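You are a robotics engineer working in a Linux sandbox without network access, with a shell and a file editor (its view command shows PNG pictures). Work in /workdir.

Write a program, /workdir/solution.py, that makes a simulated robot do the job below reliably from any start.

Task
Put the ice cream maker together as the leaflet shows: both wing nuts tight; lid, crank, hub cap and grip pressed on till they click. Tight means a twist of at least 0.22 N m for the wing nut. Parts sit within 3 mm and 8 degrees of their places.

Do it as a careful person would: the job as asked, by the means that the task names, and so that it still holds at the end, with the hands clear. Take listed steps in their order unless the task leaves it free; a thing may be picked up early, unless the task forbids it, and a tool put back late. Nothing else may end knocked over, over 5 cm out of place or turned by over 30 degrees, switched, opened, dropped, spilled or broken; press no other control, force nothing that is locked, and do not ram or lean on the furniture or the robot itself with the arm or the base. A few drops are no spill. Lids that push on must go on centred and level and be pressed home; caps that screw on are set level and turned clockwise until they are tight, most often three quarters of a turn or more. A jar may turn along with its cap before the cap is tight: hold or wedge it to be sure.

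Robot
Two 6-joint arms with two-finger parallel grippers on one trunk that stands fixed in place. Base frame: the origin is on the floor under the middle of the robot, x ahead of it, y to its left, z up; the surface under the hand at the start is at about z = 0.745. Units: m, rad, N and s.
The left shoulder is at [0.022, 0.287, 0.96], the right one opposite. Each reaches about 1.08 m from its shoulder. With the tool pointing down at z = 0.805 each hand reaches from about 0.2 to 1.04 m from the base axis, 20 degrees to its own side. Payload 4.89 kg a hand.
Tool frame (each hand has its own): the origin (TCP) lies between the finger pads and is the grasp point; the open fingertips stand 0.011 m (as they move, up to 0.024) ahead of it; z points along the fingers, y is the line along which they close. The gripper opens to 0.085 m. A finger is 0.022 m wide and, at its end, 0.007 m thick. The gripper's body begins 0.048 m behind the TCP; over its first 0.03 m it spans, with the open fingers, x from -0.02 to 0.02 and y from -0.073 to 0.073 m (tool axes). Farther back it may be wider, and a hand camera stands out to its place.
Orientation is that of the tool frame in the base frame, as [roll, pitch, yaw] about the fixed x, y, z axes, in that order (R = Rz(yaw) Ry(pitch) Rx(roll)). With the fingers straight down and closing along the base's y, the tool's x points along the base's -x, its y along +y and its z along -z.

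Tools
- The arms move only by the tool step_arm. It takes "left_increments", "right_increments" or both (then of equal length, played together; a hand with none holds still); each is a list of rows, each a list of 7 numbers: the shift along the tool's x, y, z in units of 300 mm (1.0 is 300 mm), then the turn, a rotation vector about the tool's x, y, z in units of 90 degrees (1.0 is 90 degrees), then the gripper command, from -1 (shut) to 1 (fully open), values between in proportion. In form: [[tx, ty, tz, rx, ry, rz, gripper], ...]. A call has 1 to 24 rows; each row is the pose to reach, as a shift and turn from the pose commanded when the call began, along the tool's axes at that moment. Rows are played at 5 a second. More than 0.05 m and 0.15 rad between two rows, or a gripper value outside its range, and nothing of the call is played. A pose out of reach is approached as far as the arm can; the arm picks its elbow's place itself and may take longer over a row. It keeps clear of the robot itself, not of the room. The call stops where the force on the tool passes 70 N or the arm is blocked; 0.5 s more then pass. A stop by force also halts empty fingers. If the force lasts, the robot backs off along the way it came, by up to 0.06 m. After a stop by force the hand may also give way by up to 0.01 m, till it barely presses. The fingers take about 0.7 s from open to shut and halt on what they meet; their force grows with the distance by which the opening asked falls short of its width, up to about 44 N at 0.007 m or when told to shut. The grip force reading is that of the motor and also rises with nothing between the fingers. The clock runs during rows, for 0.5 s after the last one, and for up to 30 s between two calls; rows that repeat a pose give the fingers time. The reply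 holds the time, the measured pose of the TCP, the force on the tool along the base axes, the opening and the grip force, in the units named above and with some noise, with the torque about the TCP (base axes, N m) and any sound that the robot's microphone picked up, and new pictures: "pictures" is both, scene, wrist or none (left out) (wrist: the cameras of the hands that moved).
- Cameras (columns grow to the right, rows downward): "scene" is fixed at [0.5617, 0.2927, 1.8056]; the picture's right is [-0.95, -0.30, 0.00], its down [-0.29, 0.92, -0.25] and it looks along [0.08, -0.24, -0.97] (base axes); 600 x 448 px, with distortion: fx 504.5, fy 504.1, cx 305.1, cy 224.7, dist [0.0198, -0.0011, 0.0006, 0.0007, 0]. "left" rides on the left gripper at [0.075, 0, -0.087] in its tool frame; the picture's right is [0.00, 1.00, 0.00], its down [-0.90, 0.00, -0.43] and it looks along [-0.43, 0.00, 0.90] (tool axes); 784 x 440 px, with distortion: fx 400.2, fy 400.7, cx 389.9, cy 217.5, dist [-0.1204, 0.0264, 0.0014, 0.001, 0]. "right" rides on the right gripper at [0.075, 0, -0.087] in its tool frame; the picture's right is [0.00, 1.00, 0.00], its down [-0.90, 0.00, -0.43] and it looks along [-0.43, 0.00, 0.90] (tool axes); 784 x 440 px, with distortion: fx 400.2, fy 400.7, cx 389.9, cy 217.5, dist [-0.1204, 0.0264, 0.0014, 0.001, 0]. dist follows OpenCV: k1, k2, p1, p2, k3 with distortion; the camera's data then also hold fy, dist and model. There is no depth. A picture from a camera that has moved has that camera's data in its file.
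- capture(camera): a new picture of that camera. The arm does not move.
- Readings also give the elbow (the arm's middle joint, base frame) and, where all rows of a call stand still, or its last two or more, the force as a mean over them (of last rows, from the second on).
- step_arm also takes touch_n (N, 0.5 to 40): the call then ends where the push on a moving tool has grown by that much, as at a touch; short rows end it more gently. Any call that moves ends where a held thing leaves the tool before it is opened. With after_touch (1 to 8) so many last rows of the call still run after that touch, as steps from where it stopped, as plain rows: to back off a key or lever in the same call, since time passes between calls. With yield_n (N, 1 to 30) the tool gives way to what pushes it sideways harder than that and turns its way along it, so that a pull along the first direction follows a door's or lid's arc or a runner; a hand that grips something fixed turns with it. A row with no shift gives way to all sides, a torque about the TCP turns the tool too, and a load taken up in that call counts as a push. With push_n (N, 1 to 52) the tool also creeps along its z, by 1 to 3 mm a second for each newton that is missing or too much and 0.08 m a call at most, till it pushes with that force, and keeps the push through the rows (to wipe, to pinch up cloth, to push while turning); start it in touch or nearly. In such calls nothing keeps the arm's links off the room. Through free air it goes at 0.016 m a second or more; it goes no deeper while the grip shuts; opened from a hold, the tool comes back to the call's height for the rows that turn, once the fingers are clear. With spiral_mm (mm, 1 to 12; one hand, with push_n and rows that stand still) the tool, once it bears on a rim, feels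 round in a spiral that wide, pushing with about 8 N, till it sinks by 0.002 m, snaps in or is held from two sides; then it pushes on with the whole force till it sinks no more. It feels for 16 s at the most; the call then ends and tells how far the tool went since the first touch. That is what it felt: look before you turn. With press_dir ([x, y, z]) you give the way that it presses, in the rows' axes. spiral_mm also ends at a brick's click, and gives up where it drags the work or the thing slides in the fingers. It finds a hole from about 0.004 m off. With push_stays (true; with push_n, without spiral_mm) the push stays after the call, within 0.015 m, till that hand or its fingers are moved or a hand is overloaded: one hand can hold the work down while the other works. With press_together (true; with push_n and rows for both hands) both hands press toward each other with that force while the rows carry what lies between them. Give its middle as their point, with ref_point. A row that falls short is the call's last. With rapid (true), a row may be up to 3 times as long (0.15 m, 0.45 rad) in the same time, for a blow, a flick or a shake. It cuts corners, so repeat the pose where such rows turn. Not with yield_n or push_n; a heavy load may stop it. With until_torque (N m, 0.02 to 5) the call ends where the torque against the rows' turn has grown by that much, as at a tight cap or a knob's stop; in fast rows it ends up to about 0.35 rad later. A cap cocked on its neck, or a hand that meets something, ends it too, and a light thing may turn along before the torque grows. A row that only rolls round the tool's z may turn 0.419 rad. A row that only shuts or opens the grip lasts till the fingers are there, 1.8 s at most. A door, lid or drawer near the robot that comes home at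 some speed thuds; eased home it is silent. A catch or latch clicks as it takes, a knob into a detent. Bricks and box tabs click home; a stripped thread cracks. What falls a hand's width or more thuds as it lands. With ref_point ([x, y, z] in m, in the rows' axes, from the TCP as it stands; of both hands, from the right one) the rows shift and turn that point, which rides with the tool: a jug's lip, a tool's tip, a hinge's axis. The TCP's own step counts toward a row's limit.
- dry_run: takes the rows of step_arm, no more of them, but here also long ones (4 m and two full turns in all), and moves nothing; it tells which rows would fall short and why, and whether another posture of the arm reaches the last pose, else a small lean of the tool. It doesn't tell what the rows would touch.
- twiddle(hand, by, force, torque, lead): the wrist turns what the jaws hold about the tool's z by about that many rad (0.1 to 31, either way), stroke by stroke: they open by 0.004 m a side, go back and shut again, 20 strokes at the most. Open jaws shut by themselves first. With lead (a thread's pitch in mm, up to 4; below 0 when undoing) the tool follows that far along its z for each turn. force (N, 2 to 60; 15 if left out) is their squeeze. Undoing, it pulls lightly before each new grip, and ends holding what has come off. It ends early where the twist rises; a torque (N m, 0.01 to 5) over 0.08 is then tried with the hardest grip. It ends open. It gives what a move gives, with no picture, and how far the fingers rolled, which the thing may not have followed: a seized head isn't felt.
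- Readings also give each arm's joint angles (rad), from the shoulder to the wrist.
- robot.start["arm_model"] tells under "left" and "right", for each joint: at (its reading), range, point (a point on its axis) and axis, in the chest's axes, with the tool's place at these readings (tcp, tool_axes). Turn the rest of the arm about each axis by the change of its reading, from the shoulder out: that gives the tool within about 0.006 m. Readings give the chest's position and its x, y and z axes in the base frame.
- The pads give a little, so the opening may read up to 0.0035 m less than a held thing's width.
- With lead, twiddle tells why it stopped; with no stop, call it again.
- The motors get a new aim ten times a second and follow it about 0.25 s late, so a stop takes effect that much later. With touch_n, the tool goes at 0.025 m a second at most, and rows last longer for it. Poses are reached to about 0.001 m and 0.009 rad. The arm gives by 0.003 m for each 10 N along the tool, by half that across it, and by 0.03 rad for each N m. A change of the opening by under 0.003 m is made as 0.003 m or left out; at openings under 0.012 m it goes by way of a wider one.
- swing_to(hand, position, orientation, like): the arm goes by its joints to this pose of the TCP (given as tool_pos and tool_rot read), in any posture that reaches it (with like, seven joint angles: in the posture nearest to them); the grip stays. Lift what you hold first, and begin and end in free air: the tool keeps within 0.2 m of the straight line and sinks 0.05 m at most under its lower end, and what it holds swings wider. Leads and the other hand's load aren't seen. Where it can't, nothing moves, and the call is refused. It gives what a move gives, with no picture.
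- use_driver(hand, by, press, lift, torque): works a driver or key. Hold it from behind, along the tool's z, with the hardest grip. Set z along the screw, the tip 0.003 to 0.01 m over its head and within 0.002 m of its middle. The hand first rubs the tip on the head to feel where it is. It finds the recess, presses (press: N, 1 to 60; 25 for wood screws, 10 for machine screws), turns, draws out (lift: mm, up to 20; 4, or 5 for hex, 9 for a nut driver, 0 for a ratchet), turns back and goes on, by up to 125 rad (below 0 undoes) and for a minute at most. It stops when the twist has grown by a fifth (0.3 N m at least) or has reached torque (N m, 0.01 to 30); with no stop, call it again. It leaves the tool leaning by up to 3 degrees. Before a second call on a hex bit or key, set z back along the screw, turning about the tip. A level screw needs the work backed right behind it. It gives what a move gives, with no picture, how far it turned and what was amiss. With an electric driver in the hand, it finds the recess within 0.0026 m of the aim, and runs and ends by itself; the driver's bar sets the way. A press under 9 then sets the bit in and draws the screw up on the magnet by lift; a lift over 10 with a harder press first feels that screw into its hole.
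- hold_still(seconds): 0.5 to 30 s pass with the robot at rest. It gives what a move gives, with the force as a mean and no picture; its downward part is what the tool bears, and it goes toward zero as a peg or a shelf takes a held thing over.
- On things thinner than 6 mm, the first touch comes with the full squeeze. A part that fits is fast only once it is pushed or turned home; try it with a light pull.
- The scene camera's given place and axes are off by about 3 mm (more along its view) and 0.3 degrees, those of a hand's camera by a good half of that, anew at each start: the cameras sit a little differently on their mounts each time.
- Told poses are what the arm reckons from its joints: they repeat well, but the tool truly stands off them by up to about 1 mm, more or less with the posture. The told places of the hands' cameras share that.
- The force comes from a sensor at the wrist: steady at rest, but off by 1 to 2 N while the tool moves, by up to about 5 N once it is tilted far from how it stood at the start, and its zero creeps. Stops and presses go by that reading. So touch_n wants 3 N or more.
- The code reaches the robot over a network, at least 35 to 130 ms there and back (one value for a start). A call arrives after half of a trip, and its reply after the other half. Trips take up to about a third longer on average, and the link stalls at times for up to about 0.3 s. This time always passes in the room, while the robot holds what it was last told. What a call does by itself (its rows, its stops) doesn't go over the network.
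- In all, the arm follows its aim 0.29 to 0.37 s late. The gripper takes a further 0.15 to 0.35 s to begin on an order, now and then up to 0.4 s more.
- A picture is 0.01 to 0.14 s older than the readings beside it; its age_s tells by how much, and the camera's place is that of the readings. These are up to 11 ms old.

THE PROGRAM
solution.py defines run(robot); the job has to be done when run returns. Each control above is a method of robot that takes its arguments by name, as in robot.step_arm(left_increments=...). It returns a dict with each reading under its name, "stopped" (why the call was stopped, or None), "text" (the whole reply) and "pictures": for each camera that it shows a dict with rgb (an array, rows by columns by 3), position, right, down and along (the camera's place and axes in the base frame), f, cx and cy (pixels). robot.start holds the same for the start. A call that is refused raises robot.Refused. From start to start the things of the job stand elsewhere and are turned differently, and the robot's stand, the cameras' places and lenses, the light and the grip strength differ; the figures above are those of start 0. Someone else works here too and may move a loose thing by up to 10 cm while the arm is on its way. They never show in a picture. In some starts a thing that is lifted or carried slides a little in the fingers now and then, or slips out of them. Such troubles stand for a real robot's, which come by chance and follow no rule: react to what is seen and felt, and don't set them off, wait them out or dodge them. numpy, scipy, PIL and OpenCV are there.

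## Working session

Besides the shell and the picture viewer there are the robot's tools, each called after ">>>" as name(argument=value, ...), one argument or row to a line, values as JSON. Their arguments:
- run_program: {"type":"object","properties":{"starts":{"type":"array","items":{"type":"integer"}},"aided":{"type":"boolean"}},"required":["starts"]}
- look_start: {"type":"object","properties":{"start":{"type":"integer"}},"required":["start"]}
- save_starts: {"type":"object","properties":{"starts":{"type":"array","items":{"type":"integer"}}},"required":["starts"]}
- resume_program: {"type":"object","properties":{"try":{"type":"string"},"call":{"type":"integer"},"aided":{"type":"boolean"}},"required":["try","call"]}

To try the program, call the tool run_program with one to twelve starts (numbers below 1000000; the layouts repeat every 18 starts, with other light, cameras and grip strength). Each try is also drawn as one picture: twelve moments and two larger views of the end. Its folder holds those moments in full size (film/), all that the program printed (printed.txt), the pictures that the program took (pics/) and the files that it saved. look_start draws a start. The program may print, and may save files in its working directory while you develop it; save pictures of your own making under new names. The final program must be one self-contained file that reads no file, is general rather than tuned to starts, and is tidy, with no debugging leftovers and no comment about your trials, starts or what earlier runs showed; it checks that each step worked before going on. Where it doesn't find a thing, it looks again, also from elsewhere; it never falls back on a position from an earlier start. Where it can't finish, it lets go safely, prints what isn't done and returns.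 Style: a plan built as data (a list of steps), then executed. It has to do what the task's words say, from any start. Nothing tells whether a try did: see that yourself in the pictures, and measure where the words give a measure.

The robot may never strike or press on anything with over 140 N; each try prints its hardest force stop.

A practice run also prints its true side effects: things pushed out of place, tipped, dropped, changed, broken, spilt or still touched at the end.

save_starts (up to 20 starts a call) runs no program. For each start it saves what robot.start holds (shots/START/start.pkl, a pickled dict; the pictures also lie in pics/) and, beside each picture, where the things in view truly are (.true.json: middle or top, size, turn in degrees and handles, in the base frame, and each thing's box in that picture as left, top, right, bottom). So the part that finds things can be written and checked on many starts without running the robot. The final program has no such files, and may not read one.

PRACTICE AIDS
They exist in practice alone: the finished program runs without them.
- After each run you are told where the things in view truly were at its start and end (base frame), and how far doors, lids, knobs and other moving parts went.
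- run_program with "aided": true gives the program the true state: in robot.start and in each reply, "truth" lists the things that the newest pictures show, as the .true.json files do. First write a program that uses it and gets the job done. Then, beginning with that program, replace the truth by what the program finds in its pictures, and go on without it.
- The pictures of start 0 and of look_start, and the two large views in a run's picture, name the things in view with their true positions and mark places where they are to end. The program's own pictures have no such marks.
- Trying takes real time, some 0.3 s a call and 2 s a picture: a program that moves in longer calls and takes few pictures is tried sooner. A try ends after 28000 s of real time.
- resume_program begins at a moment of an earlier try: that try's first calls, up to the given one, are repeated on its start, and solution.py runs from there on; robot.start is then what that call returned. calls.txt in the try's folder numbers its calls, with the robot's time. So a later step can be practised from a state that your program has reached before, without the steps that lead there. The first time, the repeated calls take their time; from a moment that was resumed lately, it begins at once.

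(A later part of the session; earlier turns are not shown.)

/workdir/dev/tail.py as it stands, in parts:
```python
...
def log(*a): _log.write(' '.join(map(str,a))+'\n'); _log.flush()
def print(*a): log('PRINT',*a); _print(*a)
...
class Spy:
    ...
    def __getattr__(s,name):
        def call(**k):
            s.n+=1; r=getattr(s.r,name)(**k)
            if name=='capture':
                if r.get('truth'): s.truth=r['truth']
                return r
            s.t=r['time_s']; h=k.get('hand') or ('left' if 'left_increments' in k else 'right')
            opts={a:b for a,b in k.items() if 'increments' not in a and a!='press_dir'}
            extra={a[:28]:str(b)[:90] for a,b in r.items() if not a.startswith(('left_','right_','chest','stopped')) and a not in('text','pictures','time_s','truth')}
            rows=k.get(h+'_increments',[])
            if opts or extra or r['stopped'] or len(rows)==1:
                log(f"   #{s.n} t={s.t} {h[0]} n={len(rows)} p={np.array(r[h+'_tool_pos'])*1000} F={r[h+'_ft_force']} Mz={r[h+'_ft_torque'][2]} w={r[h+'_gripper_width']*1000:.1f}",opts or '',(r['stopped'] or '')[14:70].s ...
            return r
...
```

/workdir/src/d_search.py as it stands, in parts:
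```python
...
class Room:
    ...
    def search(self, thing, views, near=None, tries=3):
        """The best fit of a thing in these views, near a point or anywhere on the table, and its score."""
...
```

```bash
cd /workdir && cut -c1-210 runs/016_start66/log.txt | grep -v " n=1 " | sed -n '2,200p' | cut -c1-200
```

```text
   #3 t=6.0 l n=8 p=[ 500.   120.4 1079.8] F=[-0.1, 0.3, 0.1] Mz=0.0 w=85.1   {'left joints allow a turn abo': '[3.316, -2.618]'}
   #5 t=8.1 l n=6 p=[ 660.4  120.1 1079.4] F=[0.2, -0.9, 0.1] Mz=0.0 w=85.1   {'left joints allow a turn abo': '[3.316, -2.793]'}
   #7 t=10.3 l n=6 p=[ 819.3  159.4 1080.1] F=[0.0, -0.6, 0.2] Mz=0.01 w=85.1   {'left joints allow a turn abo': '[3.142, -2.793]'}
   #9 t=13.0 l n=9 p=[ 821.1  440.  1081.1] F=[0.2, -0.6, 0.1] Mz=0.01 w=85.1   {'left joints allow a turn abo': '[2.793, -3.142]'}
   #11 t=15.2 l n=6 p=[ 660.6  439.5 1079.4] F=[0.2, -0.6, 0.3] Mz=-0.01 w=85.1   {'left joints allow a turn abo': '[2.793, -3.316]'}
   #13 t=17.3 l n=6 p=[ 500.   439.5 1080. ] F=[0.6, -0.1, -0.2] Mz=0.0 w=85.1   {'left joints allow a turn abo': '[2.618, -3.316]'}
   #15 t=19.2 l n=4 p=[ 499.4  520.1 1080.9] F=[0.2, -0.7, 0.2] Mz=0.01 w=85.1   {'left joints allow a turn abo': '[2.443, -3.491]'}
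   #17 t=23.3 r n=12 p=[ 499.8  -79.8 1080.2] F=[-0.8, -1.1, 0.9] Mz=-0.01 w=85.1   {'right joints allow a turn ab': '[2.618, -3.316]'}
   #19 t=25.5 r n=6 p=[ 660.1  -81.  1081.2] F=[-1.8, -0.4, 1.4] Mz=-0.01 w=85.1   {'right joints allow a turn ab': '[2.618, -3.316]'}
   #21 t=27.6 r n=6 p=[ 821.  -119.5 1080.2] F=[-0.7, -0.1, 0.8] Mz=-0.01 w=85.1   {'right joints allow a turn ab': '[2.793, -3.142]'}
   #23 t=30.4 r n=9 p=[ 820.1 -400.  1079.9] F=[-1.3, 0.0, 0.3] Mz=0.0 w=85.1   {'right joints allow a turn ab': '[3.142, -2.793]'}
   #25 t=32.5 r n=6 p=[ 660.3 -400.2 1080.5] F=[-0.2, 0.3, 1.2] Mz=-0.01 w=85.1   {'right joints allow a turn ab': '[3.142, -2.793]'}
   #27 t=34.6 r n=6 p=[ 499.3 -399.7 1080.3] F=[-0.4, -0.4, 0.3] Mz=-0.02 w=85.1   {'right joints allow a turn ab': '[3.316, -2.793]'}
survey t 34.6 [('leaflet', [997.0, 56.0, 885.0]), ('tub', [663.0, 99.0, 825.0]), ('right board', [670.0, -191.0, 758.0]), ('left board', [670.0, -191.0, 754.0]), ('bridge', [770.0, -191.0, 769.0]), ('
STEP can t=34.6 #28
   #29 t=66.5 r n=5 p=[ 499.8 -519.8 1079.9] F=[-1.0, -0.2, 0.9] Mz=0.0 w=85.1   {'right joints allow a turn ab': '[3.491, -2.443]'}
   #30 t=70.6 l n=16 p=[ 634.1  -73.7 1066.3] F=[0.1, -0.4, -0.2] Mz=0.0 w=85.1   {'left joints allow a turn abo': '[3.491, -2.443]'}
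   #32 t=72.9 l n=7 p=[ 633.1  115.7 1035. ] F=[-0.1, -0.6, -0.3] Mz=0.01 w=85.1   {'left joints allow a turn abo': '[2.793, -3.142]'}
   #34 t=75.3 l n=7 p=[ 791.7  220.5 1067.1] F=[-0.5, -0.1, -0.1] Mz=0.0 w=85.1   {'left joints allow a turn abo': '[2.094, -3.84]'}
 tub #35 True moved [-0.2  0.2  0.4] -0.09
 sight #35 tub share=0.60 [58.  64.8 57.4] seen=[100. 100. 100.] moved [-0.  0.  0.] c=[663.   99.2 825.8] yaw=-67 tilt=0.2 ERR=[ 0.   1.2 -0.2] true yaw=113.0 tilt=0
   #36 t=78.5 l n=8 p=[690.  354.6 895.1] F=[-0.3, -0.8, 0.0] Mz=0.02 w=85.1   {'left joints allow a turn abo': '[2.443, -3.491]'}
   #38 t=81.1 l n=8 p=[734.6 575.7 894.6] F=[-0.2, 0.3, 0.2] Mz=0.0 w=85.1   {'left joints allow a turn abo': '[2.618, -3.316]'}
   #40 t=83.6 l n=8 p=[805.1 364.5 895.2] F=[0.0, -0.5, 0.1] Mz=0.01 w=85.1   {'left joints allow a turn abo': '[3.491, -2.443]'}
 polish #41 can share=0.56 [55.6 56.  55.4] seen=[93.1 96.3 95.4] c=[739.6 460.2 807.1] yaw=-4 tilt=0.0 ERR=[-0.4  0.2  0.1] true yaw=-90.0 tilt=0
 take #41 left can (0, 0, 92) open=85 cost=0.5 lean 0->0 goal tilt 0 [663.1  99.4 760.3]
   #43 t=87.6 l n=5 p=[740.  459.9 899.5] F=[-0.1, -0.5, -0.2] Mz=0.01 w=85.1   {'left joints allow a turn abo': '[2.967, -2.967]'}
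   #45 t=89.0 l n=2 p=[738.8 459.8 873.6] F=[0.4, -0.4, 0.1] Mz=0.01 w=85.1   {'left joints allow a turn abo': '[2.967, -2.967]'}
   #46 t=90.2 l n=2 p=[739.6 461.  874.4] F=[-0.1, -0.7, -0.1] Mz=-0.01 w=85.1   {'left joints allow a turn abo': '[2.967, -2.967]'}
   #47 t=92.1 l n=5 p=[740.  460.2 849.1] F=[-0.2, -0.8, 0.2] Mz=0.02 w=85.1 {'touch_n': 6}  {'left joints allow a turn abo': '[2.967, -2.967]'}
   #49 t=95.7 l n=4 p=[739.5 460.3 884.5] F=[0.1, -0.4, -2.4] Mz=-0.01 w=75.2   {'left joints allow a turn abo': '[2.967, -2.967]'}
   #50 t=99.9 l n=16 p=[ 663.    98.6 1000.8] F=[0.7, 0.0, -1.8] Mz=0.01 w=75.2   {'left joints allow a turn abo': '[2.967, -3.142]'}
 gauge #51 share=0.58 [58.1] seen=[88.9] shift [ 0.7 -0.1  0.1] turn [-0.4 -0.6 -0.8] c=[663.2  99.2 958.7] yaw=54 tilt=0.8 ERR=[ 0.2  0.2 -0.3] true yaw=-126.0 tilt=0
 sight #51 tub share=0.68 [68.2] seen=[63.] moved [ 0.1 -0.2  0. ] c=[663.1  99.  825.8] yaw=-67 tilt=0.2 ERR=[ 0.1  1.  -0.2] true yaw=113.0 tilt=0
   #52 t=101.6 l n=2 p=[664.3  99.3 993.9] F=[0.1, -0.4, -1.3] Mz=0.0 w=75.2   {'left joints allow a turn abo': '[2.793, -3.142]'}
   #53 t=105.4 l n=15 p=[664.3  98.8 920.7] F=[0.3, -0.5, -1.3] Mz=0.0 w=75.2 {'touch_n': 4}  {'left joints allow a turn abo': '[2.793, -3.142]'}
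   #54 t=109.2 l n=15 p=[663.7  99.2 855.2] F=[0.3, 0.2, 0.8] Mz=0.0 w=75.2 {'touch_n': 4} the force on the tool changed by as muc {'left joints allow a turn abo': '[2.793, -3.142]'}
 inserted h=0.2
   #56 t=111.9 l n=3 p=[663.8  99.3 885.4] F=[0.1, -0.4, -0.4] Mz=0.0 w=85.1   {'left joints allow a turn abo': '[2.793, -3.142]'}
   #57 t=114.0 l n=6 p=[ 632.3  115.9 1034.8] F=[-0.1, -0.4, -1.0] Mz=-0.02 w=85.1   {'left joints allow a turn abo': '[2.793, -3.142]'}
   #59 t=116.3 l n=7 p=[ 634.6  -75.1 1067.2] F=[0.5, 0.2, 0.3] Mz=0.01 w=85.1   {'left joints allow a turn abo': '[3.491, -2.443]'}
 tub #60 True moved [-0.1  0.1  0. ] 0.04
 check #60 share=0.72 [76.5 68.3] seen=[90.7 86.9] off [0.5 0.5 1. ] c=[663.4  99.8 813.8] yaw=54 tilt=0.3 ERR=[-0.6  0.8  0.8] true yaw=-127.0 tilt=0
STEP dasher t=116.3 #60
   #61 t=118.8 l n=6 p=[631.1   8.  930.3] F=[0.2, -0.9, 0.5] Mz=0.01 w=85.1   {'left joints allow a turn abo': '[2.967, -2.967]'}
   #63 t=120.8 l n=5 p=[706.3  77.9 967. ] F=[-0.7, -1.1, 0.0] Mz=0.0 w=85.1   {'left joints allow a turn abo': '[2.793, -3.142]'}
   #65 t=122.7 l n=5 p=[721.5 178.2 930.1] F=[0.1, -0.5, -0.5] Mz=0.0 w=85.1   {'left joints allow a turn abo': '[2.618, -3.316]'}
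 tub #66 True moved [ 0.1 -0.2 -0. ] -0.24
 sight #66 can share=0.75 [67.9 77.8 79.8] seen=[ 89.4 100.   87.7] moved [-0.2  0.1  0.5] c=[663.4  99.5 813.3] yaw=52 tilt=0.0 ERR=[-0.6  0.5  0.3] true yaw=-127.0 tilt=0
   #67 t=125.2 l n=5 p=[783.9 167.  913.3] F=[-0.8, 0.3, 0.3] Mz=0.0 w=85.1   {'left joints allow a turn abo': '[2.967, -2.967]'}
   #69 t=128.4 l n=11 p=[779.7 427.1 897. ] F=[0.0, -0.1, 0.3] Mz=0.02 w=85.1   {'left joints allow a turn abo': '[2.618, -3.316]'}
   #71 t=131.4 l n=10 p=[659.4 375.8 895.7] F=[0.0, -0.7, -0.2] Mz=0.0 w=85.1   {'left joints allow a turn abo': '[3.665, -2.269]'}
 polish #72 dasher share=0.51 [50.6 50.4 51.5] seen=[93.  93.7 93. ] c=[763.5 297.8 840.3] yaw=-140 tilt=0.0 ERR=[-0.5 -0.2 -0.7] true yaw=-139.0 tilt=0
 take #72 left dasher (0, 0, 152) open=34 cost=0.2 lean 0->0 goal tilt 0 [663.4  99.5 764.8]
   #74 t=140.2 l n=17 p=[763.3 297.4 969. ] F=[-0.2, -0.6, 0.0] Mz=0.01 w=34.0   {'left joints allow a turn abo': '[2.094, -3.84]'}
   #76 t=141.6 l n=2 p=[763.1 298.3 944. ] F=[-0.3, -0.1, 0.5] Mz=0.02 w=34.0   {'left joints allow a turn abo': '[2.094, -3.84]'}
   #77 t=142.7 l n=2 p=[763.3 297.3 944.4] F=[-0.4, -0.4, 0.3] Mz=0.02 w=34.0   {'left joints allow a turn abo': '[2.094, -3.84]'}
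   #78 t=144.7 l n=5 p=[763.6 297.5 918.4] F=[-0.6, -0.4, 0.2] Mz=0.01 w=34.0 {'touch_n': 6}  {'left joints allow a turn abo': '[2.094, -3.84]'}
   #80 t=147.9 l n=4 p=[763.7 297.4 953.3] F=[-0.2, -0.3, -0.8] Mz=0.0 w=10.1   {'left joints allow a turn abo': '[2.094, -3.84]'}
   #81 t=151.8 l n=15 p=[ 663.5   99.1 1041.7] F=[0.2, -0.5, 0.1] Mz=-0.01 w=10.1   {'left joints allow a turn abo': '[3.665, -2.269]'}
 gauge #82 share=0.54 [53.5] seen=[95.3] shift [ 0.5 -0.1 -0.3] turn [-0.1  0.2 -0.5] c=[662.6  98.5 963.5] yaw=-67 tilt=0.4 ERR=[-0.4  0.5 -0.5] true yaw=-67.0 tilt=0
 sight #82 can share=0.68 [68.4] seen=[65.1] moved [-0.1 -0.1  0.2] c=[663.3  99.4 813.5] yaw=52 tilt=0.0 ERR=[-0.7  0.4  0.5] true yaw=-127.0 tilt=0
   #83 t=153.9 l n=2 p=[ 664.6  100.2 1034.4] F=[-0.1, -0.1, 0.0] Mz=0.01 w=10.1   {'left joints allow a turn abo': '[3.665, -2.269]'}
   #84 t=155.1 l n=2 p=[ 663.6   99.9 1034.2] F=[0.0, -0.2, -0.2] Mz=0.01 w=10.1   {'left joints allow a turn abo': '[3.665, -2.269]'}
   #85 t=158.4 l n=12 p=[663.1  98.9 975.3] F=[0.8, 0.1, 0.7] Mz=0.01 w=10.1 {'touch_n': 4}  {'left joints allow a turn abo': '[3.665, -2.269]'}
   #86 t=161.4 l n=11 p=[663.7 100.  928.7] F=[0.1, -0.3, 0.5] Mz=0.0 w=10.1 {'touch_n': 4} the force on the tool changed by as muc {'left joints allow a turn abo': '[3.665, -2.269]'}
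 inserted h=-0.5
   #88 t=164.1 l n=3 p=[663.7  99.9 958.5] F=[-0.2, 0.1, -0.6] Mz=-0.01 w=22.4   {'left joints allow a turn abo': '[3.665, -2.269]'}
   #89 t=167.2 l n=11 p=[721.8 178.2 931.1] F=[0.4, -0.3, 0.2] Mz=0.01 w=22.4   {'left joints allow a turn abo': '[2.618, -3.316]'}
   #91 t=170.2 l n=10 p=[630.9   7.6 929.7] F=[0.6, 0.3, 0.0] Mz=0.02 w=22.4   {'left joints allow a turn abo': '[2.967, -2.967]'}
 tub #92 True moved [-0.2  0.   0.1] 0.04
 check #92 share=0.47 [43.8 50.9] seen=[45.5 48.4] off [-0.8 -0.2 -0.5] c=[662.3  99.2 850.7] yaw=-67 tilt=0.0 ERR=[-0.7  0.2 -0.3] true yaw=-67.0 tilt=0
STEP lid t=170.2 #92
   #93 t=172.5 l n=4 p=[639.2  13.2 987.7] F=[0.4, -0.2, -0.5] Mz=0.0 w=22.4   {'left joints allow a turn abo': '[2.967, -2.967]'}
   #95 t=174.4 l n=5 p=[ 707.2   76.2 1020.7] F=[0.0, -0.8, -0.2] Mz=0.01 w=22.4   {'left joints allow a turn abo': '[2.793, -3.142]'}
   #97 t=176.4 l n=5 p=[721.1 167.5 987.6] F=[-0.2, -0.2, -0.4] Mz=0.0 w=22.4   {'left joints allow a turn abo': '[2.618, -3.316]'}
 tub #98 True moved [-0.   0.1 -0.4] 0.11
 sight #98 dasher share=0.56 [53.4 47.7 64.6] seen=[ 72.7  82.4 100. ] moved [ 0.2 -0.7 -0.1] c=[662.4  99.2 850.7] yaw=-67 tilt=0.0 ERR=[-0.6  0.2 -0.3] true yaw=-67.0 tilt=0
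   #99 t=179.3 l n=7 p=[631.3 314.1 839. ] F=[-0.2, 0.0, -0.2] Mz=0.0 w=22.4   {'left joints allow a turn abo': '[2.967, -2.967]'}
   #101 t=181.2 l n=5 p=[668.3 418.5 878.7] F=[0.1, -0.5, -0.5] Mz=0.01 w=22.4   {'left joints allow a turn abo': '[2.793, -3.142]'}
   #103 t=183.1 l n=5 p=[631.7 523.2 839.2] F=[-0.1, -0.5, -0.1] Mz=0.0 w=22.4   {'left joints allow a turn abo': '[2.618, -3.316]'}
 polish #104 lid share=0.62 [58.8 72.9 55.5] seen=[100. 100. 100.] c=[622.6 418.4 766. ] yaw=-4 tilt=0.0 ERR=[-0.4  0.4 -1. ] true yaw=83.0 tilt=0
 take #104 left lid (0, 0, 18) open=52 cost=0.0 lean 0->0 goal tilt 0 [662.5  99.2 857.7]
   #106 t=187.8 l n=5 p=[621.7 418.3 840.5] F=[-0.4, 0.3, -0.8] Mz=-0.01 w=52.4   {'left joints allow a turn abo': '[2.967, -2.967]'}
   #108 t=189.1 l n=2 p=[623.2 418.4 816. ] F=[0.1, -0.6, 0.8] Mz=0.02 w=52.4   {'left joints allow a turn abo': '[2.967, -2.967]'}
   #109 t=190.3 l n=2 p=[623.2 418.5 816.1] F=[0.1, -0.3, 0.6] Mz=0.0 w=52.4   {'left joints allow a turn abo': '[2.967, -2.967]'}
   #110 t=192.5 l n=5 p=[622.2 418.6 790.9] F=[-0.4, -0.4, 0.1] Mz=0.02 w=52.4 {'touch_n': 6}  {'left joints allow a turn abo': '[2.967, -2.967]'}
   #112 t=196.1 l n=4 p=[622.3 418.5 825.8] F=[-0.6, -0.3, -1.6] Mz=-0.01 w=27.9   {'left joints allow a turn abo': '[2.967, -2.967]'}
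   #113 t=199.7 l n=13 p=[660.4  99.1 986.2] F=[0.3, -0.3, -0.6] Mz=0.01 w=27.9   {'left joints allow a turn abo': '[2.967, -3.142]'}
 gauge #114 share=0.50 [50.5] seen=[86.2] shift [ 0.4  0.  -0.1] turn [ 0.3 -0.6 -0. ] c=[660.3  99.  961.6] yaw=52 tilt=0.9 ERR=[-0.7 -0.  -0.4] true yaw=46.0 tilt=1
 sight #114 dasher share=0.00 [0.] seen=[0.] moved [0. 0. 0.] c=[662.4  99.2 850.7] yaw=-67 tilt=0.0 ERR=[-0.6  0.2 -0.3] true yaw=-67.0 tilt=0
   #115 t=201.2 l n=2 p=[663.5  99.6 977.6] F=[-0.1, 0.1, -0.7] Mz=0.0 w=27.9   {'left joints allow a turn abo': '[2.967, -3.142]'}
   #116 t=202.4 l n=2 p=[662.6  98.3 977.1] F=[-0.2, 0.6, -0.5] Mz=0.01 w=27.9   {'left joints allow a turn abo': '[2.967, -3.142]'}
   #117 t=203.6 l n=2 p=[663.7  98.3 978. ] F=[-0.6, -0.3, -0.3] Mz=0.02 w=27.9   {'left joints allow a turn abo': '[2.967, -3.142]'}
   #118 t=205.2 l n=4 p=[662.4  99.4 965.6] F=[-0.2, -0.5, -0.3] Mz=0.01 w=27.9 {'touch_n': 4}  {'left joints allow a turn abo': '[2.967, -3.142]'}
   #119 t=208.5 l n=13 p=[663.1  99.  910.1] F=[0.1, -0.4, -1.0] Mz=0.0 w=27.9 {'touch_n': 4}  {'left joints allow a turn abo': '[2.967, -3.142]'}
   #120 t=210.2 l n=5 p=[663.6  98.8 895.5] F=[-0.8, -0.1, 0.8] Mz=-0.01 w=27.9 {'touch_n': 4} the force on the tool changed by as much {'left joints allow a turn abo': '[2.967, -3.142]'}
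 inserted h=1.0
   #121 t=213.0 l n=10 p=[663.7  98.4 893.9] F=[-4.5, 2.2, 19.3] Mz=0.01 w=27.6 {'push_n': 20}  {'left joints allow a turn abo': '[2.967, -3.142]', 'heard': 'snap'}
   #123 t=217.2 l n=8 p=[665.2  98.  993.7] F=[0.0, -0.1, -0.7] Mz=0.0 w=40.1   {'left joints allow a turn abo': '[2.967, -3.142]'}
   #124 t=218.9 l n=4 p=[639.2  11.9 987.2] F=[0.2, -0.4, 0.2] Mz=0.01 w=40.1   {'left joints allow a turn abo': '[2.967, -3.142]'}
   #126 t=221.0 l n=6 p=[722.6 166.9 987.3] F=[-0.2, -0.6, -0.4] Mz=0.0 w=40.1   {'left joints allow a turn abo': '[2.618, -3.316]'}
 tub #127 True moved [-0.1 -0.  -0. ] 0.04
 check #127 share=0.60 [60.3 58.8] seen=[90.6 90.6] off [ 1.1  0.2 -0.4] c=[663.3  99.3 869.2] yaw=54 tilt=0.6 ERR=[-0.7  0.3 -0.8] true yaw=46.0 tilt=0
STEP bridge t=221.0 #127
   #128 t=224.8 l n=12 p=[ 500.5  520.7 1079.7] F=[0.1, -0.8, -0.2] Mz=0.0 w=40.1   {'left joints allow a turn abo': '[2.443, -3.491]'}
   #129 t=228.5 r n=14 p=[ 747.4  -54.8 1088. ] F=[-1.2, -0.1, 1.1] Mz=0.03 w=85.1   {'right joints allow a turn ab': '[3.316, -2.618]'}
   #131 t=230.6 r n=6 p=[ 636.3   74.6 1056.4] F=[0.2, -1.2, 0.9] Mz=0.01 w=85.1   {'right joints allow a turn ab': '[3.142, -2.793]'}
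   #133 t=232.7 r n=6 p=[ 522.7  206.1 1088.4] F=[-0.8, -0.8, 1.5] Mz=0.02 w=85.1   {'right joints allow a turn ab': '[2.967, -2.967]'}
 tub #134 True moved [ 0.2 -1.1  0.8] 0.34
 sight #134 tub share=0.63 [65.1 65.6 57. ] seen=[100.   99.6  99.6] moved [-0.1 -0.2 -0.2] c=[663.   97.9 826.2] yaw=-67 tilt=0.2 ERR=[ 0.  -0.1  0.2] true yaw=113.0 tilt=0
   #135 t=236.7 r n=12 p=[ 812.7 -115.5  951.3] F=[-0.7, -0.4, 0.3] Mz=0.01 w=85.1   {'right joints allow a turn ab': '[3.142, -2.967]'}
   #137 t=238.8 r n=6 p=[ 809.1 -261.9  898.8] F=[-1.2, -0.2, 1.3] Mz=0.01 w=85.1   {'right joints allow a turn ab': '[3.316, -2.793]'}
   #139 t=241.0 r n=6 p=[ 693.5 -156.9  903.4] F=[-0.1, -1.3, 0.8] Mz=0.04 w=85.1   {'right joints allow a turn ab': '[3.142, -2.793]'}
 polish #140 bridge share=0.70 [71.4 63.1 74.5] seen=[ 83.7 100.  100. ] c=[ 770.  -190.8  769.2] yaw=-90 tilt=0.0 ERR=[-0.  -0.8  0.2] true yaw=-90.0 tilt=0
 take #140 right bridge (0, 0, 6) open=58 cost=0.7 lean 0->0 goal tilt 0 [663.1  97.7 884.7]
   #142 t=247.6 r n=12 p=[ 770.1 -190.5  838.7] F=[-1.1, -0.1, 1.2] Mz=0.01 w=58.0   {'right joints allow a turn ab': '[4.363, -1.571]'}
   #144 t=248.9 r n=2 p=[ 769.8 -191.3  812.6] F=[-0.3, -0.5, 1.2] Mz=0.0 w=58.0   {'right joints allow a turn ab': '[4.363, -1.571]'}
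   #145 t=250.1 r n=2 p=[ 769.9 -190.2  813.8] F=[-0.9, -0.9, 1.0] Mz=0.0 w=58.3   {'right joints allow a turn ab': '[4.363, -1.571]'}
   #146 t=252.1 r n=5 p=[ 770.  -191.2  788.6] F=[-1.5, -0.3, 1.8] Mz=0.04 w=58.0 {'touch_n': 6}  {'right joints allow a turn ab': '[4.363, -1.571]'}
   #148 t=255.2 r n=4 p=[ 769.9 -191.   824.1] F=[-1.8, -1.0, -1.4] Mz=0.01 w=34.0   {'right joints allow a turn ab': '[4.363, -1.571]'}
   #149 t=258.9 r n=13 p=[663.8  98.2 973.7] F=[-0.8, -0.2, -0.5] Mz=0.02 w=34.0   {'right joints allow a turn ab': '[4.363, -1.571]'}
 gauge #150 share=0.83 [83.4] seen=[52.6] shift [-1.1 -0.1  0.8] turn [0.1 0.2 0.3] c=[663.8  98.3 953.7] yaw=-68 tilt=0.3 ERR=[ 0.8 -0.7 -0.3] true yaw=-68.0 tilt=0
 sight #150 tub share=0.00 [0.] seen=[0.] moved [0. 0. 0.] c=[663.   97.9 826.2] yaw=-67 tilt=0.2 ERR=[ 0.  -0.1  0.2] true yaw=113.0 tilt=0
   #151 t=260.4 r n=2 p=[663.1  96.3 967.1] F=[-0.7, -0.3, -1.1] Mz=0.01 w=34.0   {'right joints allow a turn ab': '[4.363, -1.571]'}
   #152 t=263.8 r n=13 p=[664.   97.  910.9] F=[-0.9, -0.8, -1.3] Mz=0.01 w=34.0 {'touch_n': 4} the force on the tool changed by as mu {'right joints allow a turn ab': '[4.363, -1.571]'}
 inserted h=0.1
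   #154 t=267.4 r n=7 p=[664.2  96.  992.6] F=[-1.0, 0.2, 0.7] Mz=0.01 w=45.6   {'right joints allow a turn ab': '[4.363, -1.571]'}
   #155 t=270.7 r n=12 p=[ 747.7  -56.7 1089.5] F=[-1.2, 0.0, 1.0] Mz=0.01 w=45.6   {'right joints allow a turn ab': '[3.316, -2.618]'}
   #157 t=273.6 r n=10 p=[ 479.5  168.6 1065.7] F=[-0.8, -1.2, 0.7] Mz=0.03 w=45.6   {'right joints allow a turn ab': '[2.967, -2.967]'}
 tub #158 True moved [-0.3  0.2  0.5] 0.08
 check #158 share=0.70 [64.7 76.2] seen=[93.7 94. ] off [ 0.4 -0.6  0.1] c=[663.3  97.3 891.3] yaw=-67 tilt=0.2 ERR=[-0.7 -0.7  0.3] true yaw=-67.0 tilt=0
STEP bushing t=273.6 #158
   #159 t=278.2 r n=17 p=[ 499.9 -519.9 1080.5] F=[-1.3, 0.0, 0.3] Mz=0.0 w=45.6   {'right joints allow a turn ab': '[3.491, -2.443]'}
   #160 t=281.7 l n=12 p=[721.3 165.8 987.6] F=[0.1, 0.1, -0.5] Mz=0.02 w=40.1   {'left joints allow a turn abo': '[2.618, -3.316]'}
   #162 t=283.6 l n=5 p=[ 706.6   74.6 1022.3] F=[0.3, 0.4, -0.3] Mz=0.0 w=40.1   {'left joints allow a turn abo': '[2.793, -3.142]'}
   #164 t=285.6 l n=5 p=[639.5  11.9 988.7] F=[0.4, 0.1, -0.1] Mz=0.01 w=40.1   {'left joints allow a turn abo': '[2.967, -3.142]'}
 tub #165 True moved [-0.2  1.1 -0.6] -0.50
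 sight #165 dasher share=0.48 [46.5 42.1 57.5] seen=[79.2 86.  79. ] moved [ 0.5 -0.3 -0.4] c=[662.7  99.2 850.9] yaw=-67 tilt=0.1 ERR=[-0.3  0.2 -0.1] true yaw=-67.0 tilt=0
   #166 t=290.2 l n=15 p=[839.6 371.5 814.5] F=[-0.1, -0.2, 0.3] Mz=0.0 w=40.1   {'left joints allow a turn abo': '[2.967, -2.967]'}
   #168 t=292.1 l n=5 p=[868.7 463.8 850.8] F=[-0.3, -0.8, 0.1] Mz=0.0 w=40.1   {'left joints allow a turn abo': '[2.793, -3.142]'}
   #170 t=294.1 l n=5 p=[832.  553.6 815.5] F=[-0.3, -0.6, -0.2] Mz=-0.01 w=40.1   {'left joints allow a turn abo': '[2.618, -3.316]'}
 polish #171 bushing share=0.68 [62.5 66.2 74.6] seen=[100. 100. 100.] c=[818.6 460.1 755.1] yaw=-30 tilt=0.0 ERR=[-0.4  0.1  0.1] true yaw=-69.0 tilt=0
 take #171 left bushing (0, 0, 16.5) open=54 cost=0.0 lean 0->0 goal tilt 0 [662.8  99.2 884.9]
   #173 t=298.2 l n=5 p=[819.2 460.3 831.9] F=[0.5, 0.3, 0.3] Mz=0.0 w=54.0   {'left joints allow a turn abo': '[3.142, -2.793]'}
   #175 t=299.6 l n=2 p=[817.9 460.3 806.3] F=[-0.1, -0.4, 0.1] Mz=0.01 w=54.0   {'left joints allow a turn abo': '[3.142, -2.793]'}
   #176 t=300.7 l n=2 p=[819.4 460.6 806.2] F=[0.2, -0.3, -0.1] Mz=0.0 w=54.0   {'left joints allow a turn abo': '[3.142, -2.793]'}
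   #177 t=302.7 l n=5 p=[818.2 459.5 780.5] F=[0.1, -0.8, 0.4] Mz=0.0 w=54.0 {'touch_n': 6}  {'left joints allow a turn abo': '[3.142, -2.793]'}
   #179 t=305.9 l n=4 p=[818.5 459.6 816.1] F=[0.3, -0.2, -1.1] Mz=0.0 w=30.0   {'left joints allow a turn abo': '[3.142, -2.793]'}
   #180 t=310.1 l n=16 p=[664.3  98.1 985.2] F=[-0.2, -0.8, 0.0] Mz=0.0 w=30.0   {'left joints allow a turn abo': '[2.967, -3.142]'}
 gauge #181 share=0.72 [71.6] seen=[98.6] shift [-0.2 -0.  -0.6] turn [-0.5 -0.3 -0. ] c=[664.7  98.3 959.7] yaw=-142 tilt=0.8 ERR=[-0.3  0.3 -0.3] true yaw=-112.0 tilt=1
 sight #181 dasher share=0.62 [62.3] seen=[64.3] moved [ 0.5 -0.1 -0. ] c=[663.2  99.1 850.9] yaw=-67 tilt=0.1 ERR=[ 0.2  0.1 -0.1] true yaw=-67.0 tilt=0
   #182 t=311.6 l n=2 p=[663.3  99.2 977.6] F=[0.4, -0.9, -0.5] Mz=0.01 w=30.0   {'left joints allow a turn abo': '[2.967, -3.142]'}
   #183 t=313.2 l n=4 p=[663.3  99.3 964.4] F=[-0.1, -0.6, -0.1] Mz=0.0 w=30.0 {'touch_n': 4}  {'left joints allow a turn abo': '[2.967, -3.142]'}
   #184 t=315.4 l n=7 p=[663.7  99.7 937. ] F=[0.3, -0.4, 0.1] Mz=0.0 w=30.0 {'touch_n': 4}  {'left joints allow a turn abo': '[2.793, -3.142]'}
   #185 t=316.7 l n=5 p=[663.5  99.5 931.1] F=[0.5, -0.4, 1.5] Mz=0.01 w=30.0 {'touch_n': 4} the force on the tool changed by as much {'left joints allow a turn abo': '[2.967, -3.142]'}
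   #186 t=320.5 l n=4 p=[663.1  98.4 920.6] F=[0.3, -0.8, 0.6] Mz=0.0 w=30.0 {'push_n': 10, 'spiral_mm': 4} it sank and bears again, or is held from {'left joints allow a turn abo': '[2.967, -3.142]',
 inserted h=-0.5
   #188 t=324.1 l n=7 p=[ 663.6   98.7 1002.1] F=[0.2, 0.0, -0.2] Mz=-0.01 w=42.0   {'left joints allow a turn abo': '[2.793, -3.142]'}
   #189 t=325.7 l n=4 p=[640.   12.6 987.7] F=[0.7, -0.1, 0.3] Mz=-0.01 w=42.0   {'left joints allow a turn abo': '[2.967, -3.142]'}
   #191 t=327.8 l n=6 p=[722.4 167.6 987.2] F=[0.2, -1.3, -0.2] Mz=0.0 w=42.0   {'left joints allow a turn abo': '[2.618, -3.316]'}
 tub #192 True moved [ 0.1 -0.  -0.3] 0.17
 check #192 share=0.68 [68.  68.1] seen=[66.9 57. ] off [ 0.2 -1.  -0.3] c=[663.5  98.1 894.8] yaw=-143 tilt=0.9 ERR=[-0.5  0.1 -0.2] true yaw=-112.0 tilt=0
STEP first wing nut t=327.8 #192
   #193 t=331.5 l n=12 p=[ 499.7  518.8 1080.7] F=[0.6, -1.2, -0.9] Mz=-0.01 w=42.0   {'left joints allow a turn abo': '[2.443, -3.491]'}
   #194 t=336.3 r n=15 p=[763.1 -50.5 956.7] F=[-1.7, -0.6, 1.3] Mz=0.0 w=45.6   {'right joints allow a turn ab': '[3.316, -2.793]'}
   #196 t=339.5 r n=7 p=[695.3 113.3 968.4] F=[-2.0, -0.6, 1.1] Mz=0.0 w=45.6   {'right joints allow a turn ab': '[2.967, -2.967]'}
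   #198 t=342.7 r n=11 p=[785.3  36.6 956.2] F=[-0.2, -0.8, 0.5] Mz=-0.01 w=45.6   {'right joints allow a turn ab': '[4.189, -1.745]'}
 tub #199 True moved [ 0.2 -1.2  1.1] -0.08
 sight #199 tub share=0.60 [56.3 64.1 60.9] seen=[71.  72.6 71. ] moved [0.3 0.2 0.3] c=[663.3  98.2 827.1] yaw=-67 tilt=0.2 ERR=[0.3 0.2 1.1] true yaw=113.0 tilt=0
   #200 t=346.5 r n=11 p=[589.3 -15.6 817.6] F=[-1.0, 0.1, 1.5] Mz=-0.01 w=45.6   {'right joints allow a turn ab': '[3.665, -2.443]'}
   #202 t=349.1 r n=8 p=[ 720.8 -150.   819.4] F=[-2.0, -0.1, 1.2] Mz=0.0 w=45.6   {'right joints allow a turn ab': '[3.316, -2.618]'}
   #204 t=352.8 r n=14 p=[ 686.3 -115.3  853. ] F=[-0.2, -1.0, 0.7] Mz=0.01 w=45.6   {'right joints allow a turn ab': '[1.745, -4.363]'}
 polish #205 first wing nut share=0.54 [59.6 53.3 48.2] seen=[100. 100. 100.] c=[662.3 -75.5 765.7] yaw=-158 tilt=0.0 ERR=[ 0.3 -0.5  0.7] true yaw=-158.0 tilt=0
 take #205 right first wing nut (0, 0, 16) open=28 cost=0.0 lean 0->0 goal tilt 0 [699.5  11.1 897.3]
   #207 t=359.5 r n=14 p=[662.1 -75.6 843.2] F=[-1.1, -0.1, 1.5] Mz=0.01 w=27.6   {'right joints allow a turn ab': '[2.967, -2.967]'}
   #209 t=360.8 r n=2 p=[662.1 -75.3 817.7] F=[-1.9, -0.8, 1.4] Mz=0.02 w=27.6   {'right joints allow a turn ab': '[2.967, -2.967]'}
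   #210 t=362.8 r n=5 p=[662.9 -75.2 792.4] F=[-1.0, 0.0, 0.6] Mz=0.02 w=27.6 {'touch_n': 6}  {'right joints allow a turn ab': '[2.967, -2.967]'}
   #212 t=366.0 r n=4 p=[662.6 -75.3 827.2] F=[-0.9, -1.0, 0.3] Mz=-0.01 w=4.0   {'right joints allow a turn ab': '[2.967, -2.967]'}
   #213 t=368.7 r n=9 p=[700.1  11.1 957.4] F=[-1.0, -0.3, 1.2] Mz=0.01 w=4.0   {'right joints allow a turn ab': '[2.967, -2.967]'}
 gauge #214 share=0.56 [56.4] seen=[52.] shift [-0.4 -0.2  1.7] turn [-0.8  0.6  0.3] c=[700.6  10.4 929. ] yaw=-158 tilt=1.0 ERR=[ 1.6 -0.6 -1. ] true yaw=-158.0 tilt=1
 sight #214 tub share=0.54 [54.1] seen=[25.8] moved [-0.9 -0.4  0.1] c=[662.4  97.8 827.2] yaw=-67 tilt=0.2 ERR=[-0.6 -0.2  1.2] true yaw=113.0 tilt=0
   #215 t=370.3 r n=2 p=[697.8  11.  951. ] F=[-1.2, -0.2, 0.9] Mz=0.02 w=4.0   {'right joints allow a turn ab': '[2.967, -2.967]'}
   #216 t=371.6 r n=5 p=[697.8  11.1 945.3] F=[-1.4, 0.1, 1.2] Mz=0.0 w=4.0 {'touch_n': 4} the force on the tool changed by as muc {'right joints allow a turn ab': '[2.967, -2.967]'}
   #217 t=386.0 r n=4 p=[696.6   1.7 941.5] F=[3.3, -8.5, 8.0] Mz=0.02 w=4.0 {'push_n': 10, 'spiral_mm': 4}  {'right joints allow a turn ab': '[2.967, -2.967]', 'the right tool went since th': '[-0.00
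   #218 t=387.1 r n=3 p=[696.7   1.5 941.5] F=[-0.5, -2.1, 1.5] Mz=0.05 w=4.0 {'touch_n': 4} the force on the tool changed by as muc {'right joints allow a turn ab': '[2.967, -2.967]'}
   #219 t=400.0 r n=4 p=[695.9  -7.4 941.5] F=[-4.7, -1.9, 9.6] Mz=-0.07 w=4.0 {'push_n': 10, 'spiral_mm': 4}  {'right joints allow a turn ab': '[2.967, -3.142]', 'the right tool went since th': '[-0.
   #220 t=401.1 r n=3 p=[697.   -7.7 941.4] F=[2.3, -0.6, 2.0] Mz=0.01 w=4.0 {'touch_n': 4} the force on the tool changed by as muc {'right joints allow a turn ab': '[2.967, -3.142]'}
   #221 t=418.5 r n=4 p=[695.  -18.1 940.9] F=[-0.9, 0.8, 8.9] Mz=-0.05 w=4.0 {'push_n': 10, 'spiral_mm': 4}  {'right joints allow a turn ab': '[2.793, -3.142]', 'the right tool went since th': '[-0.0
 inserted h=5.0
   #222 t=420.1 r n=4 p=[694.8 -18.  941. ] F=[1.0, 3.2, 2.6] Mz=-0.11 w=4.0 {'push_n': 3}  {'right joints allow a turn ab': '[2.793, -3.142]'}
   #223 t=422.7 r n=9 p=[695.3 -18.5 940.7] F=[-4.2, -1.3, 3.7] Mz=0.04 w=4.0 {'push_n': 3, 'until_torque': 0.1}  {'right joints allow a turn ab': '[1.745, -4.189]'}
  turned 60 h=4.79 Mz=0.15
   #224 t=425.3 r n=9 p=[697.4 -19.7 940.6] F=[0.0, -3.3, 3.9] Mz=0.04 w=4.0 {'push_n': 3, 'until_torque': 0.1}  {'right joints allow a turn ab': '[0.698, -5.236]'}
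  turned 120 h=4.68 Mz=0.15
   #225 t=427.2 r n=6 p=[696.6 -20.  940.6] F=[-1.3, -2.4, 1.2] Mz=0.02 w=4.0 {'push_n': 3, 'until_torque': 0.1}  {'right joints allow a turn ab': '[0.175, -5.76]'}
  turned 156 h=4.68 Mz=0.13
   #227 t=432.2 r n=12 p=[695.6 -18.9 940.4] F=[-0.7, -0.2, 1.6] Mz=0.04 w=56.8   {'right joints allow a turn ab': '[1.745, -4.189]'}
   #228 t=435.4 r n=12 p=[694.7 -20.  939.9] F=[-1.6, 0.4, 0.8] Mz=0.02 w=56.8   {'right joints allow a turn ab': '[3.316, -2.793]'}
```

```bash
cd /workdir && sed -i "s/a not in('text','pictures','time_s','truth')}/a not in('text','pictures','time_s','truth') and 'joints allow' not in a}/" dev/tail.py && cat > dev/show.py <<'EOF'
"""show.py run start [from] [to] [-v]: a compact piece of a run's log"""
import sys,re,glob
a=[x for x in sys.argv[1:] if x!='-v']; verbose='-v' in sys.argv
f=glob.glob(f'/workdir/runs/{int(a[0]):03d}_start{a[1]}/log.txt')[0]; lo=int(a[2]) if len(a)>2 else 0; hi=int(a[3]) if len(a)>3 else 1e9; n=0
for l in open(f):
    m=re.search(r'#(\d+)',l); n=int(m.group(1)) if m else n
    l=re.sub(r"'(left|right) joints allow[^\]]*\]',? ?",'',l.rstrip()).replace(' {}','').replace('the force on the tool changed by as much','TOUCH').replace('the force on the tool changed by as muc','TOUCH').replace('the force on the tool changed by as mu','TOUCH')
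    l=re.sub(r'\s+',' ',l).replace('[ ','[').replace(' ]',']').replace("'",'').replace(', ',' ')
    if l.startswith(' #') and not verbose and not re.search('push_n|heard|TOUCH|torque|left the',l): continue
    if lo<=n<=hi: print(l[:190])
EOF
python dev/show.py 16 64 193 400 | grep -v "^ #.*push_n: 3" | head -60; echo; python dev/show.py 16 66 228 400 | grep "turned\|truth\|small\|tub" | head -50
```

```text
 tub #193 True moved [0. 0.2 -0.1] 0.10
 check #193 share=0.83 [78.9 88.2] seen=[81.6 75.4] off [-0.5 -0.4 0.] c=[609.4 -80.9 895.7] yaw=-40 tilt=0.1 ERR=[-0.6 0.1 0.7] true yaw=138.0 tilt=0
STEP first wing nut t=325.5 #193
 tub #200 True moved [-0.5 -1.4 -0.4] -0.02
 sight #200 tub share=0.57 [61.3 52.3 57.6] seen=[75.8 100. 71.] moved [0.3 0.1 -0.] c=[610.1 -82.3 826.] yaw=5 tilt=0.1 ERR=[-0.9 -1.3 0.] true yaw=5.0 tilt=0
 polish #206 first wing nut share=0.52 [54.1 50. 52.3] seen=[100. 100. 100.] c=[487.1 -359.9 764.9] yaw=-131 tilt=0.0 ERR=[-0.9 -0.9 -0.1] true yaw=49.0 tilt=0
 take #206 right first wing nut (0 0 16) open=28 cost=0.2 lean 0->0 goal tilt 0 [703.7 -74. 896.6]
 gauge #215 share=0.54 [53.9] seen=[40.8] shift [-1.3 -0.1 1.3] turn [0.1 -0. -0.3] c=[705.6 -75.3 928.9] yaw=-160 tilt=0.3 ERR=[0.6 -0.3 -2.1] true yaw=20.0 tilt=1
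 sight #215 tub share=0.27 [26.9] seen=[38.7] moved [0. 0. 0.] c=[610.1 -82.3 826.] yaw=5 tilt=0.1 ERR=[-0.9 -1.3 0.] true yaw=5.0 tilt=0
 #217 t=363.5 r n=5 p=[703.4 -73.5 940.6] F=[0.3 0.2 2.1] Mz=-0.04 w=3.8 {touch_n: 4} TOUCH
 #218 t=373.5 r n=4 p=[708.1 -79.2 942.3] F=[11.2 6.1 8.9] Mz=-0.3 w=3.8 {push_n: 10 spiral_mm: 4} {the right tool went since th: [0.0048 -0.0056 0.0017]}
 #219 t=374.6 r n=4 p=[708.9 -78.8 941.5] F=[2.6 2.7 -0.8] Mz=-0.14 w=3.8 {touch_n: 4} TOUCH
 #220 t=390.9 r n=4 p=[720.5 -80.9 940.2] F=[-1.5 6.1 8.6] Mz=-0.38 w=3.8 {push_n: 10 spiral_mm: 4} {the right tool went since th: [0.0103 -0.0023 -0.0001]}
 #221 t=392.1 r n=3 p=[720.4 -79.1 940.1] F=[-2.3 4.4 0.9] Mz=-0.29 w=3.8 {touch_n: 4} TOUCH
 #222 t=405.8 r n=4 p=[725. -70.1 939.4] F=[-3.0 0.3 8.0] Mz=0.0 w=3.8 {push_n: 10 spiral_mm: 4} {the right tool went since th: [0.0045 0.0087 -0.0005]}
 inserted h=4.7
 turned 60 h=4.37 Mz=0.01
 turned 120 h=3.89 Mz=0.02
 turned 167 h=4.09 Mz=0.05
 truth c=[727.1 -69.7 910.6] yaw=35 tilt=2.1 ERR=[1.1 1.3 -3.4] true yaw=-145.0 tilt=0
 turned 227 h=3.78 Mz=0.04
 turned 287 h=3.68 Mz=0.02
 turned 347 h=3.38 Mz=0.03
 truth c=[730.7 -67. 910.1] yaw=-145 tilt=2.5 ERR=[2.7 3. -2.9] true yaw=35.0 tilt=0
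 turned 407 h=3.40 Mz=0.01
 turned 467 h=3.20 Mz=0.02
 turned 527 h=2.90 Mz=0.03
 truth c=[729.6 -67.2 909.5] yaw=35 tilt=2.6 ERR=[1.6 1.8 -3.5] true yaw=-144.0 tilt=0
 turned 587 h=2.58 Mz=0.01
 turned 647 h=2.48 Mz=0.01
 turned 707 h=2.18 Mz=0.01
 truth c=[732.7 -65. 908.9] yaw=-145 tilt=2.9 ERR=[4.7 4. -3.1] true yaw=36.0 tilt=0
 turned 767 h=2.42 Mz=0.02
 turned 827 h=2.01 Mz=0.02
 turned 887 h=2.22 Mz=0.05
 truth c=[730. -66.7 908.2] yaw=35 tilt=3.2 ERR=[2. 2.3 -2.8] true yaw=-144.0 tilt=0
 turned 947 h=1.29 Mz=0.01
 turned 1007 h=1.29 Mz=0.04
 turned 1067 h=1.19 Mz=0.04
 truth c=[732.1 -65.6 908.2] yaw=-145 tilt=3.5 ERR=[4.1 3.4 -2.8] true yaw=36.0 tilt=0
 turned 1127 h=1.05 Mz=0.00
 turned 1187 h=0.86 Mz=0.01
 turned 1246 h=0.66 Mz=0.02
 truth c=[729.6 -67.2 907.1] yaw=35 tilt=3.6 ERR=[1.6 1.8 -2.9] true yaw=-144.0 tilt=0
 turned 1306 h=0.30 Mz=0.02
 turned 1366 h=0.00 Mz=0.03
 turned 1426 h=0.10 Mz=0.00
 truth c=[731.7 -66.4 906.6] yaw=-145 tilt=4.0 ERR=[2.7 2.6 -3.4] true yaw=35.0 tilt=0
 turned 1486 h=-0.01 Mz=0.01
 turned 1546 h=-0.21 Mz=0.02
 turned 1605 h=0.08 Mz=0.04
 truth c=[728. -66.2 906.5] yaw=35 tilt=4.2 ERR=[-2. -1.2 -2.5] true yaw=-145.0 tilt=0
 small 0 roll=-14.5 h=0.01 Mz=0.02 F=[3.1 0.2 1.8] w=3.8
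 small 1 roll=-11.5 h=0.01 Mz=0.04 F=[3.6 0.6 2.1] w=3.8
 small 2 roll=-8.2 h=-0.09 Mz=0.01 F=[3.7 0.1 2.3] w=3.8
 small 3 roll=-5.2 h=-0.09 Mz=0.01 F=[3.6 0.2 2.2] w=3.8
 small 4 roll=-2.2 h=-0.19 Mz=0.02 F=[0.3 -0.1 3.3] w=3.8
 small 5 roll=0.8 h=-0.19 Mz=0.03 F=[0.6 2.4 3.] w=3.8
 small 6 roll=3.9 h=-0.19 Mz=0.02 F=[1.2 2.7 2.7] w=3.8
 small 7 roll=6.7 h=-0.19 Mz=0.03 F=[1.7 2.5 2.7] w=3.8

 truth c=[695.2 -20.6 911.3] yaw=38 tilt=3.9 ERR=[-0.8 -1.6 -2.7] true yaw=38.0 tilt=0
 turned 216 h=3.78 Mz=0.17
 turned 276 h=3.77 Mz=0.16
 turned 336 h=3.26 Mz=0.13
 truth c=[695.3 -20.4 910.5] yaw=-142 tilt=1.8 ERR=[-0.7 -1.4 -2.5] true yaw=-142.0 tilt=0
 turned 396 h=2.98 Mz=0.15
 turned 456 h=2.87 Mz=0.15
 turned 516 h=3.28 Mz=0.14
 truth c=[694.5 -20.7 909.9] yaw=38 tilt=3.4 ERR=[-1.5 -1.7 -3.1] true yaw=38.0 tilt=0
 turned 576 h=2.46 Mz=0.14
 turned 636 h=2.45 Mz=0.14
 turned 695 h=1.95 Mz=0.14
 truth c=[694.9 -20.8 909.4] yaw=-142 tilt=1.0 ERR=[-1.1 -1.8 -2.6] true yaw=-142.0 tilt=0
 turned 755 h=1.86 Mz=0.14
 turned 815 h=1.56 Mz=0.15
 turned 875 h=1.55 Mz=0.12
 truth c=[694.7 -20.7 908.7] yaw=38 tilt=2.7 ERR=[-1.3 -0.7 -2.3] true yaw=38.0 tilt=0
 turned 935 h=1.25 Mz=0.15
 turned 995 h=1.05 Mz=0.15
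 turned 1055 h=0.65 Mz=0.15
 truth c=[695.8 -20.1 908.1] yaw=-142 tilt=0.7 ERR=[-0.2 -0.1 -2.9] true yaw=-141.0 tilt=0
 turned 1115 h=0.65 Mz=0.17
 turned 1175 h=0.35 Mz=0.12
 turned 1234 h=0.25 Mz=0.14
 truth c=[695.5 -19.6 907.4] yaw=39 tilt=2.4 ERR=[-0.5 0.4 -2.6] true yaw=39.0 tilt=0
 turned 1294 h=-0.06 Mz=0.14
 turned 1354 h=-0.36 Mz=0.14
 turned 1414 h=-0.56 Mz=0.14
 truth c=[697.7 -18.4 906.9] yaw=-141 tilt=0.9 ERR=[1.7 1.6 -3.1] true yaw=-141.0 tilt=0
 turned 1474 h=-1.04 Mz=0.15
 turned 1534 h=-0.94 Mz=0.14
 turned 1594 h=-1.04 Mz=0.13
 truth c=[697.8 -17.6 906.5] yaw=39 tilt=2.4 ERR=[1.8 2.4 -2.5] true yaw=40.0 tilt=0
 small 0 roll=-13.8 h=-0.76 Mz=0.15 F=[-1.1 -0.8 1.1] w=4.0
 small 1 roll=-10.8 h=-0.76 Mz=0.15 F=[-0.6 -0.9 1.6] w=4.0
 small 2 roll=-7.7 h=-0.76 Mz=0.16 F=[-1.3 0.1 0.1] w=4.0
 small 3 roll=-4.9 h=-0.76 Mz=0.15 F=[-0.1 -1.6 0.6] w=4.0
 small 4 roll=-1.8 h=-0.76 Mz=0.13 F=[-0.5 -0.9 0.6] w=4.0
 small 5 roll=1.5 h=-0.76 Mz=0.14 F=[-1.3 0. 1.2] w=4.0
 small 6 roll=4.3 h=-0.76 Mz=0.13 F=[-0.9 -0.5 0.5] w=4.0
 small 7 roll=7.2 h=-0.76 Mz=0.15 F=[-1.4 -0.1 0.6] w=4.0
 small 8 roll=10.2 h=-0.86 Mz=0.14 F=[-1.3 -0.2 1.3] w=4.0
 small 9 roll=13.6 h=-0.86 Mz=0.17 F=[-1.2 -0.6 1.5] w=4.0
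 small 10 roll=16.4 h=-0.86 Mz=0.13 F=[-1.4 -1.5 0.9] w=4.0
 small 11 roll=19.3 h=-0.86 Mz=0.17 F=[-1.2 -0.9 0.5] w=4.0
 small 12 roll=22.3 h=-1.06 Mz=0.15 F=[-1.8 -0.2 1.3] w=4.0
 small 13 roll=25.4 h=-1.06 Mz=0.14 F=[-1.1 -0.5 1.5] w=4.0
 small 14 roll=28.5 h=-1.06 Mz=0.16 F=[-0.6 -1. 0.7] w=4.0
 small 15 roll=31.3 h=-1.06 Mz=0.12 F=[-1.2 0.1 1.2] w=4.0
 small 16 roll=34.4 h=-1.06 Mz=0.15 F=[-1.5 -0.3 0.8] w=4.0
```

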